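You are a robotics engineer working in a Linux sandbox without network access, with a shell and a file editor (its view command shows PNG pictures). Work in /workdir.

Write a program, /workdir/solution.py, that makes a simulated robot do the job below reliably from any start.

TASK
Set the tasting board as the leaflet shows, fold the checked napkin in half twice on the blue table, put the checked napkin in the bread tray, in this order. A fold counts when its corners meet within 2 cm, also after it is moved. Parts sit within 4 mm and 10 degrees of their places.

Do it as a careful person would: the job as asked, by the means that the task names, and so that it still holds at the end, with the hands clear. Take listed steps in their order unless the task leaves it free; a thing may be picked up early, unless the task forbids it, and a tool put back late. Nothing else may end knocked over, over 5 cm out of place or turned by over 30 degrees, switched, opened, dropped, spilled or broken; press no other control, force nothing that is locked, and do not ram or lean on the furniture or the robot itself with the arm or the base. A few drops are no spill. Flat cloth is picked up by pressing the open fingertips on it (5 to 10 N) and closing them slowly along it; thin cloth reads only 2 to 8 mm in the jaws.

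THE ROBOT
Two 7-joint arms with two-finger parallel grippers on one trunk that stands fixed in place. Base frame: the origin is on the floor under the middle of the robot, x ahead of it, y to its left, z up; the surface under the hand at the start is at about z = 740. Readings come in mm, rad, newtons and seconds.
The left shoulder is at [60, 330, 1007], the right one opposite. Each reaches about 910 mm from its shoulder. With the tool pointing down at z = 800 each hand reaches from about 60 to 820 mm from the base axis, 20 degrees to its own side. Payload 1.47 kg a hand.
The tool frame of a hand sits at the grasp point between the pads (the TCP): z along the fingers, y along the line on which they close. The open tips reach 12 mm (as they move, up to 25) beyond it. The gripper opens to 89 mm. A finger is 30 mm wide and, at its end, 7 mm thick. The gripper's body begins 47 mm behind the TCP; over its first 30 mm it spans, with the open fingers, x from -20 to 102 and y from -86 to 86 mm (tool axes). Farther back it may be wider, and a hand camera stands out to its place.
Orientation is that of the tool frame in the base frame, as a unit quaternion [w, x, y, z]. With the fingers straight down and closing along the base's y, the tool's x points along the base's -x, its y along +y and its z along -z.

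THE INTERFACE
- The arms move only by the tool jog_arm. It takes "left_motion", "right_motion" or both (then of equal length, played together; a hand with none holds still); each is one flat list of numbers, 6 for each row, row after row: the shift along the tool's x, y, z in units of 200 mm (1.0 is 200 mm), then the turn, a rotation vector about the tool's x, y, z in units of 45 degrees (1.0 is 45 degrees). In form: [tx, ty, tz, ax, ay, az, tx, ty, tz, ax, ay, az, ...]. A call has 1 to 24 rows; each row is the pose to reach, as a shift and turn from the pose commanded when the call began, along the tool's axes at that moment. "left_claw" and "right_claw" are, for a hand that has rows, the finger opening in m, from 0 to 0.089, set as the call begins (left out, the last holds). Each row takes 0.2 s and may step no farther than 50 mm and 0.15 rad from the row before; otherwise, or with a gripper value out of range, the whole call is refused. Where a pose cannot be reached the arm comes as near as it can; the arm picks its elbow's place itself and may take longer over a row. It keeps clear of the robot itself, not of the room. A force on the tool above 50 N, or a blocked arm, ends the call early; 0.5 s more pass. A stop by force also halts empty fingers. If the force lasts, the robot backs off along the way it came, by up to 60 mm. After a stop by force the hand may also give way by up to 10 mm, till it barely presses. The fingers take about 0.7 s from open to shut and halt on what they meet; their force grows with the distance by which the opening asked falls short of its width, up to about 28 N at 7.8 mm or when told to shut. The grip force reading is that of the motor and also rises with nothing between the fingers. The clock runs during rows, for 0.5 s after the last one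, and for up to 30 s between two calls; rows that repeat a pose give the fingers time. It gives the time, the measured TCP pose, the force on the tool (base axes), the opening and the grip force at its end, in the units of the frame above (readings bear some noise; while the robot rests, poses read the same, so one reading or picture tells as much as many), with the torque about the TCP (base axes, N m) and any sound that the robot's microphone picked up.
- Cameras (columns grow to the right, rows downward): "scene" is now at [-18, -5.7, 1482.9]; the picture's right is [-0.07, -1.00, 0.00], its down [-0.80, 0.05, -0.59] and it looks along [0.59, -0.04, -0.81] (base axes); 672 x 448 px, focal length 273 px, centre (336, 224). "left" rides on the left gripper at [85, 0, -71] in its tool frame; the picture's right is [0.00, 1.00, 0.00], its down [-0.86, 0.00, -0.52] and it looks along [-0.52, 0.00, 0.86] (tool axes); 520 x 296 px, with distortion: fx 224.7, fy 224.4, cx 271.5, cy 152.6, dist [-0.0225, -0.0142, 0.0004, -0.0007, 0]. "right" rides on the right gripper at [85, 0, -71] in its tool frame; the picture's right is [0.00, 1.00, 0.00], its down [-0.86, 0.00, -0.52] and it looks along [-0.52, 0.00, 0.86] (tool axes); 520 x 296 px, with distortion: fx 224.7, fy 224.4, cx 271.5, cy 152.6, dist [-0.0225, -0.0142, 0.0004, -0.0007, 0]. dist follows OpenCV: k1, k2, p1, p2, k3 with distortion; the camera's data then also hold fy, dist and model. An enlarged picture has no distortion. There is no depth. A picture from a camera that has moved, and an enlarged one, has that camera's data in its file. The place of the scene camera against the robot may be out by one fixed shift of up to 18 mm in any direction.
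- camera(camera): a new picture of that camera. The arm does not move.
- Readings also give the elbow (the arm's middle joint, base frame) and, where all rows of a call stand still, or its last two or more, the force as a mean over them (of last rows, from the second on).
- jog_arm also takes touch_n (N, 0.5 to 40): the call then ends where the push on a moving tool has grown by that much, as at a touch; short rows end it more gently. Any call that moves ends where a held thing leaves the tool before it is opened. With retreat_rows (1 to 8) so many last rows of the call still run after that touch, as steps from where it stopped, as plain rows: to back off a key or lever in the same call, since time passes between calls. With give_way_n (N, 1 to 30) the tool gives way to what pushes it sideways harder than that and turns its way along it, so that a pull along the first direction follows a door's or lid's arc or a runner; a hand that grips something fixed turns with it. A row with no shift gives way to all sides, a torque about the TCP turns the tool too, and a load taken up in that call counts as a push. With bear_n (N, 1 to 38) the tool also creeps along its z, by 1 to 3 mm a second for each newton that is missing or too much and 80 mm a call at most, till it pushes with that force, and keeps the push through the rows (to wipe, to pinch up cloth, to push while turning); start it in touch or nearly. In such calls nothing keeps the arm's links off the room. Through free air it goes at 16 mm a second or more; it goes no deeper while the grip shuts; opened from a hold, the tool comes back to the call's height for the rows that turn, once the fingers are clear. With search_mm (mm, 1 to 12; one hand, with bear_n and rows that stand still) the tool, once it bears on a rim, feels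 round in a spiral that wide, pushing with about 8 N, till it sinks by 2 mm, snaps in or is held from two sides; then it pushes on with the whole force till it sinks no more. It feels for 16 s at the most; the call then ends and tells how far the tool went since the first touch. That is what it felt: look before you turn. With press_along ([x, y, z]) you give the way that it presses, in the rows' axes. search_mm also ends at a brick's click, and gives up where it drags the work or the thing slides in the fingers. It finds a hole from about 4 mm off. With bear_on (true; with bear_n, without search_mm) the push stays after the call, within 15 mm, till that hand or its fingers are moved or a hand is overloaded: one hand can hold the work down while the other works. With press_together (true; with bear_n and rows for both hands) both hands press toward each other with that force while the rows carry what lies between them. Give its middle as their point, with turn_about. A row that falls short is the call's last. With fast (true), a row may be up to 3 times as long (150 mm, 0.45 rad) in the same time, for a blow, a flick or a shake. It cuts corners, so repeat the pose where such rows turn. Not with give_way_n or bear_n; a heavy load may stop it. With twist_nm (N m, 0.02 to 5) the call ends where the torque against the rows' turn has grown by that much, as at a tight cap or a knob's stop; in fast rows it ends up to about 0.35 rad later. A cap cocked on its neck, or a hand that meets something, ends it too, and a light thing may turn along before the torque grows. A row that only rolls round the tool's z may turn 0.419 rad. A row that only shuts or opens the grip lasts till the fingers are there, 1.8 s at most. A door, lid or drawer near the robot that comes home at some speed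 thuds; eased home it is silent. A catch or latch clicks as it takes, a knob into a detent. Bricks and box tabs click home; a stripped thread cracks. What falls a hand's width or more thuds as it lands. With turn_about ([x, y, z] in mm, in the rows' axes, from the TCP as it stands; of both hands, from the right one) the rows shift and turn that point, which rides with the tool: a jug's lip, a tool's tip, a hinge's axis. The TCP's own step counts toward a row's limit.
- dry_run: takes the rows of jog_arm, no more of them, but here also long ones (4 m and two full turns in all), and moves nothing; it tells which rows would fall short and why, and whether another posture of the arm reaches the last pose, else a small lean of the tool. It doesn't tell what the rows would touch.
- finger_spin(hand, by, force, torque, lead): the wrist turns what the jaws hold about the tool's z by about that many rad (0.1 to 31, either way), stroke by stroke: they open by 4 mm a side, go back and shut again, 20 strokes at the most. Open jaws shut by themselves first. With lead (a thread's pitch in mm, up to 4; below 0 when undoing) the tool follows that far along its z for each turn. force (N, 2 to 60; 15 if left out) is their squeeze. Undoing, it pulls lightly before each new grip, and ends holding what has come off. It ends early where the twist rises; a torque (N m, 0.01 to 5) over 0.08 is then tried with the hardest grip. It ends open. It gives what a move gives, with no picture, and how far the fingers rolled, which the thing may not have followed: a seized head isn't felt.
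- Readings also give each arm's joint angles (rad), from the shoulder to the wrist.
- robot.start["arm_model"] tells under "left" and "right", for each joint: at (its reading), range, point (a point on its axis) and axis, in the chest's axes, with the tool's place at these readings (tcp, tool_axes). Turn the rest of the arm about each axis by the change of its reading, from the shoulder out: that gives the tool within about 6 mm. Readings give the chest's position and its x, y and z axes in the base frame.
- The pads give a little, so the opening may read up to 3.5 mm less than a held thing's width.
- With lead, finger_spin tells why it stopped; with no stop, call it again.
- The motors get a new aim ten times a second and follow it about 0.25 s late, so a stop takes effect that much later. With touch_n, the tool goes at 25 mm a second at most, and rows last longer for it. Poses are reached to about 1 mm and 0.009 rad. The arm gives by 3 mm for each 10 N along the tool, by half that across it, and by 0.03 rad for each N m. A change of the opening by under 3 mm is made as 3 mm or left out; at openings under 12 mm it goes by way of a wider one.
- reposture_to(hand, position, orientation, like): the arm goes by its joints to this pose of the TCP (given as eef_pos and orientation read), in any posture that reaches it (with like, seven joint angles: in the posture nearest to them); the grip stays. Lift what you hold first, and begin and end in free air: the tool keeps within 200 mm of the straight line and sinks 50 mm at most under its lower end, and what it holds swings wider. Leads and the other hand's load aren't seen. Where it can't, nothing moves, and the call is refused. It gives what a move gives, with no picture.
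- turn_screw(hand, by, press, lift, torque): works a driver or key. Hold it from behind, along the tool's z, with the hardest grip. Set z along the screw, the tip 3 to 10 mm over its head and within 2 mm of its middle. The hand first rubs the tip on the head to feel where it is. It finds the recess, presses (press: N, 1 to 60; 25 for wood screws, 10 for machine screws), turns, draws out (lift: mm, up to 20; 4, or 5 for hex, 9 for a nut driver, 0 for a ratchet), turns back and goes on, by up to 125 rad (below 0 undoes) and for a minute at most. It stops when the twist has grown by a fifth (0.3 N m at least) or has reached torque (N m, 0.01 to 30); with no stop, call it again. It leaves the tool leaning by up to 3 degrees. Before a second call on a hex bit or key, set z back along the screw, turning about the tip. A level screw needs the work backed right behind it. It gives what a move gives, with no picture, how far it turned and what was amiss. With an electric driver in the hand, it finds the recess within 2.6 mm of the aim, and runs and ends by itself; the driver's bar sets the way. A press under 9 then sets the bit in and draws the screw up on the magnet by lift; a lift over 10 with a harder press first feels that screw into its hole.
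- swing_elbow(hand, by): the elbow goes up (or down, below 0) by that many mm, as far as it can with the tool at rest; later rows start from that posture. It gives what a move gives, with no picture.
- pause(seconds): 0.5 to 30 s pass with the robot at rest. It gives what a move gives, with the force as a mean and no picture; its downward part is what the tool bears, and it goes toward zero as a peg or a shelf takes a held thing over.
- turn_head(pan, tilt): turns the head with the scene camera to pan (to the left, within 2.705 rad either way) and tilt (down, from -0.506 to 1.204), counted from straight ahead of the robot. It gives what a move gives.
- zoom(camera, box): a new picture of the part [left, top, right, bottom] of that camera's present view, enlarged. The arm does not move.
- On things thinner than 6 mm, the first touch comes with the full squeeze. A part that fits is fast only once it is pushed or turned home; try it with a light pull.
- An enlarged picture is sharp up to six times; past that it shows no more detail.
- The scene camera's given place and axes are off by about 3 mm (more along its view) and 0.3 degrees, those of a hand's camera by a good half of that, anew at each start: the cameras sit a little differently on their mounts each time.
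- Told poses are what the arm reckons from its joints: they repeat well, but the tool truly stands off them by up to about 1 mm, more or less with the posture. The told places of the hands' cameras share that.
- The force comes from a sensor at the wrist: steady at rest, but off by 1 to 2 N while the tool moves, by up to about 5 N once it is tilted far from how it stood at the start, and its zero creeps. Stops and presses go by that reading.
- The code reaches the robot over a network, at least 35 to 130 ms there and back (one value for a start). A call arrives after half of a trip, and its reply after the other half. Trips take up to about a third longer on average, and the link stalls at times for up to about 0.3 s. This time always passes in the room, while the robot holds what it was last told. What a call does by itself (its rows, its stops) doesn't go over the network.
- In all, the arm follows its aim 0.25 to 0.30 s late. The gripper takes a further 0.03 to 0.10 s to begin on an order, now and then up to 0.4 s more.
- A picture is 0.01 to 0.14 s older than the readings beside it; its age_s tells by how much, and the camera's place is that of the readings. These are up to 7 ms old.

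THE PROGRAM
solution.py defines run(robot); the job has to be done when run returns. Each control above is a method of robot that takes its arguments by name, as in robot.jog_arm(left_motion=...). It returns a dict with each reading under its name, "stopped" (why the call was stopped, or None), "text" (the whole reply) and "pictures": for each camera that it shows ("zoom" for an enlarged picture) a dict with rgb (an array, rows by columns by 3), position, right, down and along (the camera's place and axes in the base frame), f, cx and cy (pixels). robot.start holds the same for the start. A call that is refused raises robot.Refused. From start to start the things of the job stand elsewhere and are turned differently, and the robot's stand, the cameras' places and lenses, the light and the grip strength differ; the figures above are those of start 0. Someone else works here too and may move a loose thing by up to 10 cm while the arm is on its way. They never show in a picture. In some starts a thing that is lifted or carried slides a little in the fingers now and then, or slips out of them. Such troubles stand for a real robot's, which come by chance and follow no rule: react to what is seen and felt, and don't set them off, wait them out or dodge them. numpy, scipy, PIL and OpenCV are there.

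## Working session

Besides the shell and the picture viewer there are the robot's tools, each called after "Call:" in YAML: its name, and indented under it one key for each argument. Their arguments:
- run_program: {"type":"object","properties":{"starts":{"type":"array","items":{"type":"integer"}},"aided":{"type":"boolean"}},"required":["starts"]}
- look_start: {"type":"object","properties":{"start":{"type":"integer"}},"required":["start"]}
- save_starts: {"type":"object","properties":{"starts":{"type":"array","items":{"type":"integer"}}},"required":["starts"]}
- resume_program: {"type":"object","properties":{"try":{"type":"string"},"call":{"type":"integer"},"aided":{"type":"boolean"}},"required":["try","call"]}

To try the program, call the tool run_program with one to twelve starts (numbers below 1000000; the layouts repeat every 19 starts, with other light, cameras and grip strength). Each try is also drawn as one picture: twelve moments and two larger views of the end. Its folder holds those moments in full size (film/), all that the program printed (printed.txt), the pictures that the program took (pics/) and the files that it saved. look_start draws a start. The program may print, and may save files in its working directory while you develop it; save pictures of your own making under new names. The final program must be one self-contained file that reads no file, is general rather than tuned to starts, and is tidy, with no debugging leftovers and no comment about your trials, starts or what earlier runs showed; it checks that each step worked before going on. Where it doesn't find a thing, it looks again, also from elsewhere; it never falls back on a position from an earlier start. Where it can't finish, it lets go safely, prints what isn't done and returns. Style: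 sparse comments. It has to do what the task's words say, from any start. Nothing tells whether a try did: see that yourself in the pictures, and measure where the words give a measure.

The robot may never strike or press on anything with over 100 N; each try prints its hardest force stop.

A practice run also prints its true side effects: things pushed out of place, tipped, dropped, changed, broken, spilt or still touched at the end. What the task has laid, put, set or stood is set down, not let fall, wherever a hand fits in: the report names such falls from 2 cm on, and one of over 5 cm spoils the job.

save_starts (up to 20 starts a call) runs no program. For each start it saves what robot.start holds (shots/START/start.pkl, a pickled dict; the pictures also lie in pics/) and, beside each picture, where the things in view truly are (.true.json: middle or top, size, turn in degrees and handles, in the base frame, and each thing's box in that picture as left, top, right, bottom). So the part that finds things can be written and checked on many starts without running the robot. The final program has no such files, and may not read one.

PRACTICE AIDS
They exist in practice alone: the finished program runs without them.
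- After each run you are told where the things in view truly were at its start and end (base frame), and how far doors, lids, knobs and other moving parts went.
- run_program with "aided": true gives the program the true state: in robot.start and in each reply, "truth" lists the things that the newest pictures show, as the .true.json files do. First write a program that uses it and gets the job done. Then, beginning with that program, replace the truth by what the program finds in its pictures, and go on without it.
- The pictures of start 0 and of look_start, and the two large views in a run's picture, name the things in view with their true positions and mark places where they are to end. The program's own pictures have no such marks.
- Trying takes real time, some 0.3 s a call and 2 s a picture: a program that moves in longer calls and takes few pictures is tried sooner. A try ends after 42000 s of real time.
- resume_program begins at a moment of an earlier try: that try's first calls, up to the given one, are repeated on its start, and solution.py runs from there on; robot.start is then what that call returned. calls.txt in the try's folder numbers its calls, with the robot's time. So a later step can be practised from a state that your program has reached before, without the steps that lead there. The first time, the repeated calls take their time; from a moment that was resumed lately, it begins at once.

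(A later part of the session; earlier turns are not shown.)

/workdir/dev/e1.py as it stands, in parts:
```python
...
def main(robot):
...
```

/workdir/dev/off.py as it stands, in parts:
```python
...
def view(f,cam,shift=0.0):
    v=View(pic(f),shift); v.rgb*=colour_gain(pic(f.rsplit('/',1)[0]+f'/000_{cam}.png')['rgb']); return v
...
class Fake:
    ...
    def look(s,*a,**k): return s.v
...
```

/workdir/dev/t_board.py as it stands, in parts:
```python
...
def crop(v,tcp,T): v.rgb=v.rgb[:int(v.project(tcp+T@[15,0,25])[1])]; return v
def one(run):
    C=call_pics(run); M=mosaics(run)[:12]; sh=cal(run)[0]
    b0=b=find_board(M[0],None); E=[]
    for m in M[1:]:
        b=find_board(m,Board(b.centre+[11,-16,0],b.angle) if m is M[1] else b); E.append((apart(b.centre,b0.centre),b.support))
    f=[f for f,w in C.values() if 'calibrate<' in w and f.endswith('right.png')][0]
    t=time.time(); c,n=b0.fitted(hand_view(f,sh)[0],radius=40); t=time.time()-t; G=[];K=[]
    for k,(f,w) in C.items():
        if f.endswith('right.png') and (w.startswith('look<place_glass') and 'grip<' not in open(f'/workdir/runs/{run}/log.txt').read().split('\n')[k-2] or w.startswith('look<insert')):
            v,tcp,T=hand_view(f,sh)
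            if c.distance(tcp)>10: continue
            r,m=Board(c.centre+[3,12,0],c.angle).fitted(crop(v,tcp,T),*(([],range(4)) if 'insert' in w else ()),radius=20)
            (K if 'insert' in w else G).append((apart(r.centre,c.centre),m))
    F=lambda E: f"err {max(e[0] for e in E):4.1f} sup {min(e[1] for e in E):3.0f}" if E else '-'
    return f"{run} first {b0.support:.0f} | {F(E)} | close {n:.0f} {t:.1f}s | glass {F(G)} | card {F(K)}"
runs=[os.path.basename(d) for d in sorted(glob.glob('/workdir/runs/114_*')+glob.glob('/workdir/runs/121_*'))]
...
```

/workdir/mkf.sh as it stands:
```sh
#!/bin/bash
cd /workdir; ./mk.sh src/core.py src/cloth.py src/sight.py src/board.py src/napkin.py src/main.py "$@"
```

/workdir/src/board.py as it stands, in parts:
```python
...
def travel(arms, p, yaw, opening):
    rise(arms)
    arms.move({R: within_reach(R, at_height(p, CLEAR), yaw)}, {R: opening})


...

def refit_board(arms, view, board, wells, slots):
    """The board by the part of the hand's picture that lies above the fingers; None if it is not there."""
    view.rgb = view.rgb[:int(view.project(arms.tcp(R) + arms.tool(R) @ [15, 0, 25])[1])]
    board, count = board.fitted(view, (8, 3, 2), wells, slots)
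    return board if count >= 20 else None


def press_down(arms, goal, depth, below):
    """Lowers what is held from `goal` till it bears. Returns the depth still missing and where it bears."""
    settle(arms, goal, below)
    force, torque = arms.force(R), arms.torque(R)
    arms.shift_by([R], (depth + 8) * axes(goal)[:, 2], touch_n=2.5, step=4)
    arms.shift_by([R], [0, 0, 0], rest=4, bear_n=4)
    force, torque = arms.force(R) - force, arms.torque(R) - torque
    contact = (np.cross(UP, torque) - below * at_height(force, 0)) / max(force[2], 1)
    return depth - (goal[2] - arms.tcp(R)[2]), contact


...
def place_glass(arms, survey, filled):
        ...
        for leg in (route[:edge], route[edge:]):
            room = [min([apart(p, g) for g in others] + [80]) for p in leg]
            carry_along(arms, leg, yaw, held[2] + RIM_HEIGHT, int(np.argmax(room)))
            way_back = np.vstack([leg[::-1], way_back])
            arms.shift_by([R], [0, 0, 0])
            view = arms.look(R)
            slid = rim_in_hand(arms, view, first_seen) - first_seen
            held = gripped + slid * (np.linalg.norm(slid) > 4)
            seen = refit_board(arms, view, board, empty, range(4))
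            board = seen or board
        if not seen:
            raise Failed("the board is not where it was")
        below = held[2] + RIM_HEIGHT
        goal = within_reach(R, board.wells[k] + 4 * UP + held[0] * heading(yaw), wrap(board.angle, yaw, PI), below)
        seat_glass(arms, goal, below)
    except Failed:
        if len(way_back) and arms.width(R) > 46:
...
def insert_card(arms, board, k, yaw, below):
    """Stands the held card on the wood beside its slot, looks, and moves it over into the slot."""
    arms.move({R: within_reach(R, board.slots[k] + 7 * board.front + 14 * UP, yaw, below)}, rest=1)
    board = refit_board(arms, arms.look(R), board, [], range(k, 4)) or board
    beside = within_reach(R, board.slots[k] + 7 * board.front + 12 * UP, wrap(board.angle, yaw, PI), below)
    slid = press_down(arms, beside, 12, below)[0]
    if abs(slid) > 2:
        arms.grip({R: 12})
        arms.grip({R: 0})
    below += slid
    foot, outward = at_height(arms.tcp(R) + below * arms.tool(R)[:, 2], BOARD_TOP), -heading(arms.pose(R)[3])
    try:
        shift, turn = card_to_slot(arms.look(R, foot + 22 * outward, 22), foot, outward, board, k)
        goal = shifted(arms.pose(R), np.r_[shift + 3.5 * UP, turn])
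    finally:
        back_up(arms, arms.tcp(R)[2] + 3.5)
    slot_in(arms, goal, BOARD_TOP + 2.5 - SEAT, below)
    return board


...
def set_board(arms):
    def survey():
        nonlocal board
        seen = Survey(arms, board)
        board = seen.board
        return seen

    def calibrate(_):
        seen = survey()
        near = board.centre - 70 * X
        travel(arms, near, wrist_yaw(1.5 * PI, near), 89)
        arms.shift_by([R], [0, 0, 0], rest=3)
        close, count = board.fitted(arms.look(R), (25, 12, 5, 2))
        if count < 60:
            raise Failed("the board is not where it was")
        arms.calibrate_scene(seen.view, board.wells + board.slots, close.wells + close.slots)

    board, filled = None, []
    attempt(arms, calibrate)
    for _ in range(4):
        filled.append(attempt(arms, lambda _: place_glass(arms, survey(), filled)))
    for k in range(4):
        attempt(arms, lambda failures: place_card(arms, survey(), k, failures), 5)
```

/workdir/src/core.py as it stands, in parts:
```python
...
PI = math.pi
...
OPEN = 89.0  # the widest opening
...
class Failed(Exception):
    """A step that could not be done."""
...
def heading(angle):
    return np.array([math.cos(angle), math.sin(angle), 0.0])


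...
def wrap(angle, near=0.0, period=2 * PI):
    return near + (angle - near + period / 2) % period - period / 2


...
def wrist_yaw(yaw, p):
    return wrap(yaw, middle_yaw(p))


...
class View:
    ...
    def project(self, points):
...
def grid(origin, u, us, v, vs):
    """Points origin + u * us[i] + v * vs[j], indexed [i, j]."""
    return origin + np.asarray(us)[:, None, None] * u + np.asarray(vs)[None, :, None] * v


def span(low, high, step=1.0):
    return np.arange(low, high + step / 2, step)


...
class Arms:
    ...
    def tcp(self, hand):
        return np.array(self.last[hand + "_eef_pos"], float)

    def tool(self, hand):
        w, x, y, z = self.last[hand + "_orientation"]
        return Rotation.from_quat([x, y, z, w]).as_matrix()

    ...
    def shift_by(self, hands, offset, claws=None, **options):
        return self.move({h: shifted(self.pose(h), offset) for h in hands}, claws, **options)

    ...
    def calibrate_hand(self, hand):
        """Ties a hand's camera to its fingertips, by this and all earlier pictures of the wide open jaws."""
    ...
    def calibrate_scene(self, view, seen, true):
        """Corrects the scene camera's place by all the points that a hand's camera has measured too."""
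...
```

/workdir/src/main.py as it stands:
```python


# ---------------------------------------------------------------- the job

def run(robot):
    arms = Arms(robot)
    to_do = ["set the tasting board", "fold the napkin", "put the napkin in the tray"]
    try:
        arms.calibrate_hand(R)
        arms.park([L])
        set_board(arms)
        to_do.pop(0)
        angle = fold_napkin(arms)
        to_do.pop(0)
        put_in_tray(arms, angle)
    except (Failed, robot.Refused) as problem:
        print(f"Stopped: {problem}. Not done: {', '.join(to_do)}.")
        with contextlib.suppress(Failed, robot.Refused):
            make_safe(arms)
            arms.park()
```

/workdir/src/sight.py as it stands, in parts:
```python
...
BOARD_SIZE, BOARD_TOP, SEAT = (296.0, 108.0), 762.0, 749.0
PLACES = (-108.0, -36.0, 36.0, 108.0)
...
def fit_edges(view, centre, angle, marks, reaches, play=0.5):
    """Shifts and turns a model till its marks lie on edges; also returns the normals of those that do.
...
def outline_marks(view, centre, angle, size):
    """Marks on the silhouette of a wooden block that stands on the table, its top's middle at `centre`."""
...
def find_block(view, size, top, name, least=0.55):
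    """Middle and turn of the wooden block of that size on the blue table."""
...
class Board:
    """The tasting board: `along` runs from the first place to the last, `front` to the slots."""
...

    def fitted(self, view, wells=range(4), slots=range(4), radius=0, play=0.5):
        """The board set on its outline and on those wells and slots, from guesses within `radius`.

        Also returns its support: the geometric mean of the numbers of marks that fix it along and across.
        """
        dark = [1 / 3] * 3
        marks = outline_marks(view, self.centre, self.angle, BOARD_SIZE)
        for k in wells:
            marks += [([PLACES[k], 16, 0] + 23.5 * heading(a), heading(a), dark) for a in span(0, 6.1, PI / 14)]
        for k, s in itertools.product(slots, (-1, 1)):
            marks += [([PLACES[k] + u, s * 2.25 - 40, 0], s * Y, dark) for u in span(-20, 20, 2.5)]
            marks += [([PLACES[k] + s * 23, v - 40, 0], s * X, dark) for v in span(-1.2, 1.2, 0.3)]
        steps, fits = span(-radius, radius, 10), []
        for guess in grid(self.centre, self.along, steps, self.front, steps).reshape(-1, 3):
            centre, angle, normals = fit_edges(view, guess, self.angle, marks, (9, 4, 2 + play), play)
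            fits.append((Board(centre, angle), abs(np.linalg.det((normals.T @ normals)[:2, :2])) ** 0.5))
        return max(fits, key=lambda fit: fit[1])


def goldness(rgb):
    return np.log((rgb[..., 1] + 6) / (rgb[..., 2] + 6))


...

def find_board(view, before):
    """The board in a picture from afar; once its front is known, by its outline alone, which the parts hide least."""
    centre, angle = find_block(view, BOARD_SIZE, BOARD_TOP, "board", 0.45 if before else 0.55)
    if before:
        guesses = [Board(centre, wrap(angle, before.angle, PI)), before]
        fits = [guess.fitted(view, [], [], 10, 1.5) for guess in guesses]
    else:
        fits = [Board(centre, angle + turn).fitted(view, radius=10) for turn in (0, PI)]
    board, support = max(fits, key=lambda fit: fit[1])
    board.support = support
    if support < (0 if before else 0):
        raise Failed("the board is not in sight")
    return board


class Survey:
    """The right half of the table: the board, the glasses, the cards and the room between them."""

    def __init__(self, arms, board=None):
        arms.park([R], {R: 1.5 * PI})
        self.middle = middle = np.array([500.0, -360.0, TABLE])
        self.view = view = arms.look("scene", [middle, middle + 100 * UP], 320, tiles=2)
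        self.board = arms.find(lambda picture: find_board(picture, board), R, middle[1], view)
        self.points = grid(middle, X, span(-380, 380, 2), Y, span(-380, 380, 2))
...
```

View /workdir/pics/m.png

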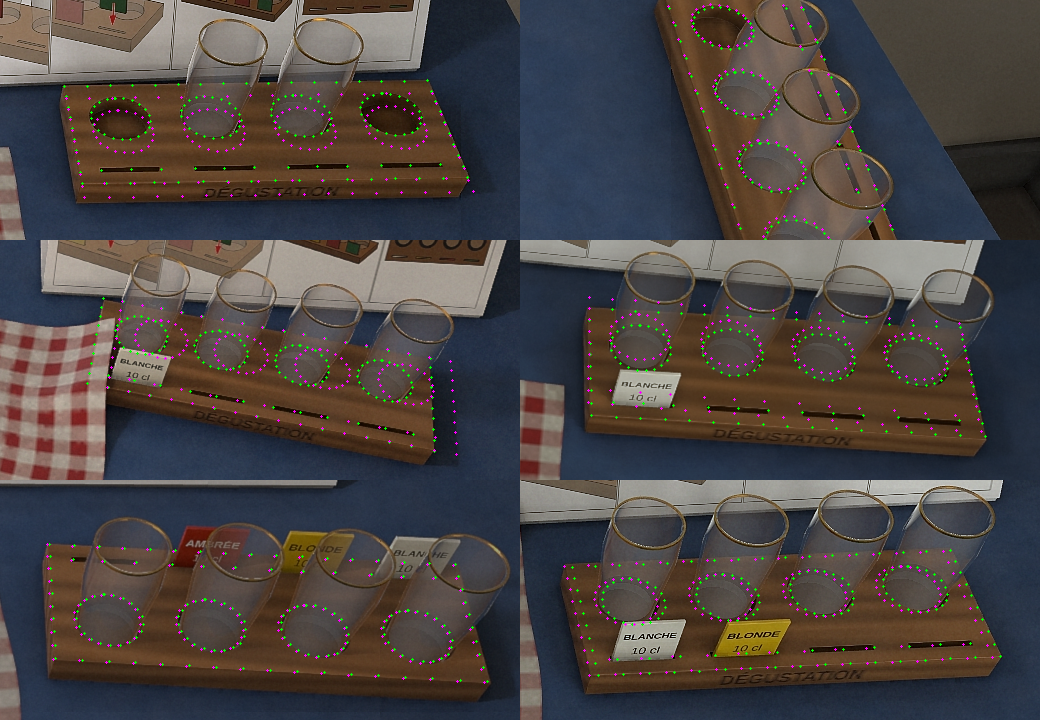

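```bash
cd /workdir && python3 - <<'E'
s=open('src/sight.py').read()
i=s.index("    def fitted("); j=s.index("def goldness")
s=s[:i]+'''    def fitted(self, view, radius=0, play=0.5):
        """The board set on its outline, wells and slots, from guesses within `radius` of this one.

        Also returns its support: the geometric mean of the numbers of marks that fix it along and across.
        """
        dark = [1 / 3] * 3
        marks = outline_marks(view, self.centre, self.angle, BOARD_SIZE)
        for place in PLACES:
            marks += [([place, 16, 0] + 23.5 * heading(a), heading(a), dark) for a in span(0, 6.1, PI / 14)]
            marks += [([place + u, s * 2.25 - 40, 0], s * Y, dark) for u in span(-20, 20, 2.5) for s in (-1, 1)]
            marks += [([place + s * 23, v - 40, 0], s * X, dark) for v in span(-1.2, 1.2, 0.3) for s in (-1, 1)]
        steps, fits = span(-radius, radius, 10), []
        for guess in grid(self.centre, self.along, steps, self.front, steps).reshape(-1, 3):
            centre, angle, normals = fit_edges(view, guess, self.angle, marks, (9, 4, 2 + play), play)
            fits.append((Board(centre, angle), abs(np.linalg.det((normals.T @ normals)[:2, :2])) ** 0.5))
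        return max(fits, key=lambda fit: fit[1])


'''+s[j:]
i=s.index("def find_board"); j=s.index("class Survey")
s=s[:i]+'''def find_board(view, before):
    """The board in a picture from afar; `before` is where it was last seen, or None."""
    centre, angle = find_block(view, BOARD_SIZE, BOARD_TOP, "board", 0.4)
    if before:
        guesses = [Board(centre, wrap(angle, before.angle, PI)), before]
    else:
        guesses = [Board(centre, angle), Board(centre, angle + PI)]
    board, support = max((guess.fitted(view, 10, 1.0) for guess in guesses), key=lambda fit: fit[1])
    board.support = support
    if support < 45:
        raise Failed("the board is not in sight")
    return board


'''+s[j:]
open('src/sight.py','w').write(s)
b=open('src/board.py').read()
i=b.index("def refit_board"); j=b.index("def press_down")
b=b[:i]+'''def refit_board(arms, view, board):
    """The board by the part of the hand's picture that lies above the fingers; None if it is not there."""
    view.rgb = view.rgb[:int(view.project(arms.tcp(R) + arms.tool(R) @ [15, 0, 25])[1])]
    board, support = board.fitted(view, 5)
    return board if support > 16 else None


'''+b[j:]
b=b.replace("refit_board(arms, view, board, empty, range(4))","refit_board(arms, view, board)").replace("refit_board(arms, arms.look(R), board, [], range(k, 4))","refit_board(arms, arms.look(R), board)")
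old=b[b.index("    def calibrate(_):"):b.index("    board, filled = None, []")]
b=b.replace(old,'''    def calibrate(_):
        nonlocal board
        seen = survey()
        near = board.centre - 70 * X
        travel(arms, near, wrist_yaw(1.5 * PI, near), OPEN)
        arms.shift_by([R], [0, 0, 0], rest=3)
        arms.calibrate_hand(R)
        close, support = board.fitted(arms.look(R), 40)
        if support < 35:
            raise Failed("the board is not where it was")
        arms.calibrate_scene(seen.view, board.wells + board.slots, close.wells + close.slots)
        board = close

''')
open('src/board.py','w').write(b)
m=open('src/main.py').read().replace("        arms.calibrate_hand(R)\n","")
open('src/main.py','w').write(m)
t=open('dev/t_board.py').read()
t=t.replace("r,m=Board(c.centre+[3,12,0],c.angle).fitted(crop(v,tcp,T),*(([],range(4)) if 'insert' in w else ()),radius=20)","r,m=Board(c.centre+[2,4,0],c.angle).fitted(crop(v,tcp,T),5); W.append(Board(c.centre+36*c.along,c.angle).fitted(v,5)[1])").replace("G=[];K=[]","G=[];K=[];W=[0]").replace('| card {F(K)}"','| card {F(K)} | wrong {max(W):.0f} flip {Board(b0.centre,b0.angle+PI).fitted(M[0],10,1.0)[1]:.0f}"').replace(" {t:.1f}s","")
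open('dev/t_board.py','w').write(t)
E
python3 dev/t_board.py | sed 's/_start//; s/err //g; s/sup //g'
```

```text
114112 first 188 |  0.6  57 | close 85 | glass  1.9  26 | card  3.1  26 | wrong 24 flip 37
114114 first 197 |  1.8 128 | close 81 | glass  2.3  32 | card  3.7  24 | wrong 27 flip 47
114119 first 141 |  1.0  99 | close 67 | glass  2.1  24 | card 10.5  16 | wrong 25 flip 55
114120 first 122 |  2.2  66 | close 90 | glass  2.7  26 | card  2.9  21 | wrong 21 flip 37
114121 first 151 |  1.3  95 | close 63 | glass  2.1  30 | card  1.4  21 | wrong 20 flip 36
114122 first 159 |  0.9 111 | close 87 | glass  2.4  33 | card  1.6  20 | wrong 28 flip 51
114123 first 189 |  0.5  86 | close 74 | glass  1.0  33 | card  2.8  32 | wrong 19 flip 35
114124 first 177 |  1.8 107 | close 56 | glass  2.3  32 | card  1.7  25 | wrong 24 flip 34
121125 first 133 |  0.2 131 | close 70 | glass - | card - | wrong 0 flip 31
121126 first 140 |  1.6 102 | close 80 | glass  1.1  29 | card - | wrong 29 flip 31
121127 first 138 |  0.4 144 | close 70 | glass  1.6  33 | card - | wrong 18 flip 37
121128 first 138 | 10.0  85 | close 85 | glass 17.7  10 | card  5.7  20 | wrong 26 flip 28
121129 first 173 |  0.6 101 | close 99 | glass  2.0  23 | card  2.7  13 | wrong 25 flip 33
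121130 first 187 |  1.0 113 | close 96 | glass  2.0  24 | card  1.8  25 | wrong 19 flip 45
121131 first 196 |  0.4  64 | close 100 | glass  0.9  27 | card  5.5  25 | wrong 21 flip 45
121132 first 97 |  3.8  77 | close 84 | glass  1.8  30 | card  3.2  16 | wrong 22 flip 45
121133 first 164 |  0.5  99 | close 72 | glass  2.5  37 | card  1.5  23 | wrong 27 flip 38
121134 first 161 |  2.2 107 | close 67 | glass  1.3  36 | card  1.8  25 | wrong 21 flip 26
121135 first 189 |  2.7 109 | close 73 | glass  1.7  26 | card  2.6  20 | wrong 28 flip 32
121136 first 124 |  1.4  73 | close 91 | glass  1.0  32 | card  2.6  22 | wrong 24 flip 30
```

```bash
cd /workdir && wc -l src/*.py && grep -n "support" src/*.py && cat mkf.sh
```

```text
  505 src/board.py
   81 src/cloth.py
  386 src/core.py
   19 src/main.py
  278 src/napkin.py
  359 src/sight.py
 1628 total
src/board.py:78:    board, support = board.fitted(view, 5)
src/board.py:79:    return board if support > 16 else None
src/board.py:494:        close, support = board.fitted(arms.look(R), 40)
src/board.py:495:        if support < 35:
src/sight.py:117:        Also returns its support: the geometric mean of the numbers of marks that fix it along and across.
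src/sight.py:275:    board, support = max((guess.fitted(view, 10, 1.0) for guess in guesses), key=lambda fit: fit[1])
src/sight.py:276:    board.support = support
src/sight.py:277:    if support < 45:
#!/bin/bash
cd /workdir; ./mk.sh src/core.py src/cloth.py src/sight.py src/board.py src/napkin.py src/main.py "$@"
```

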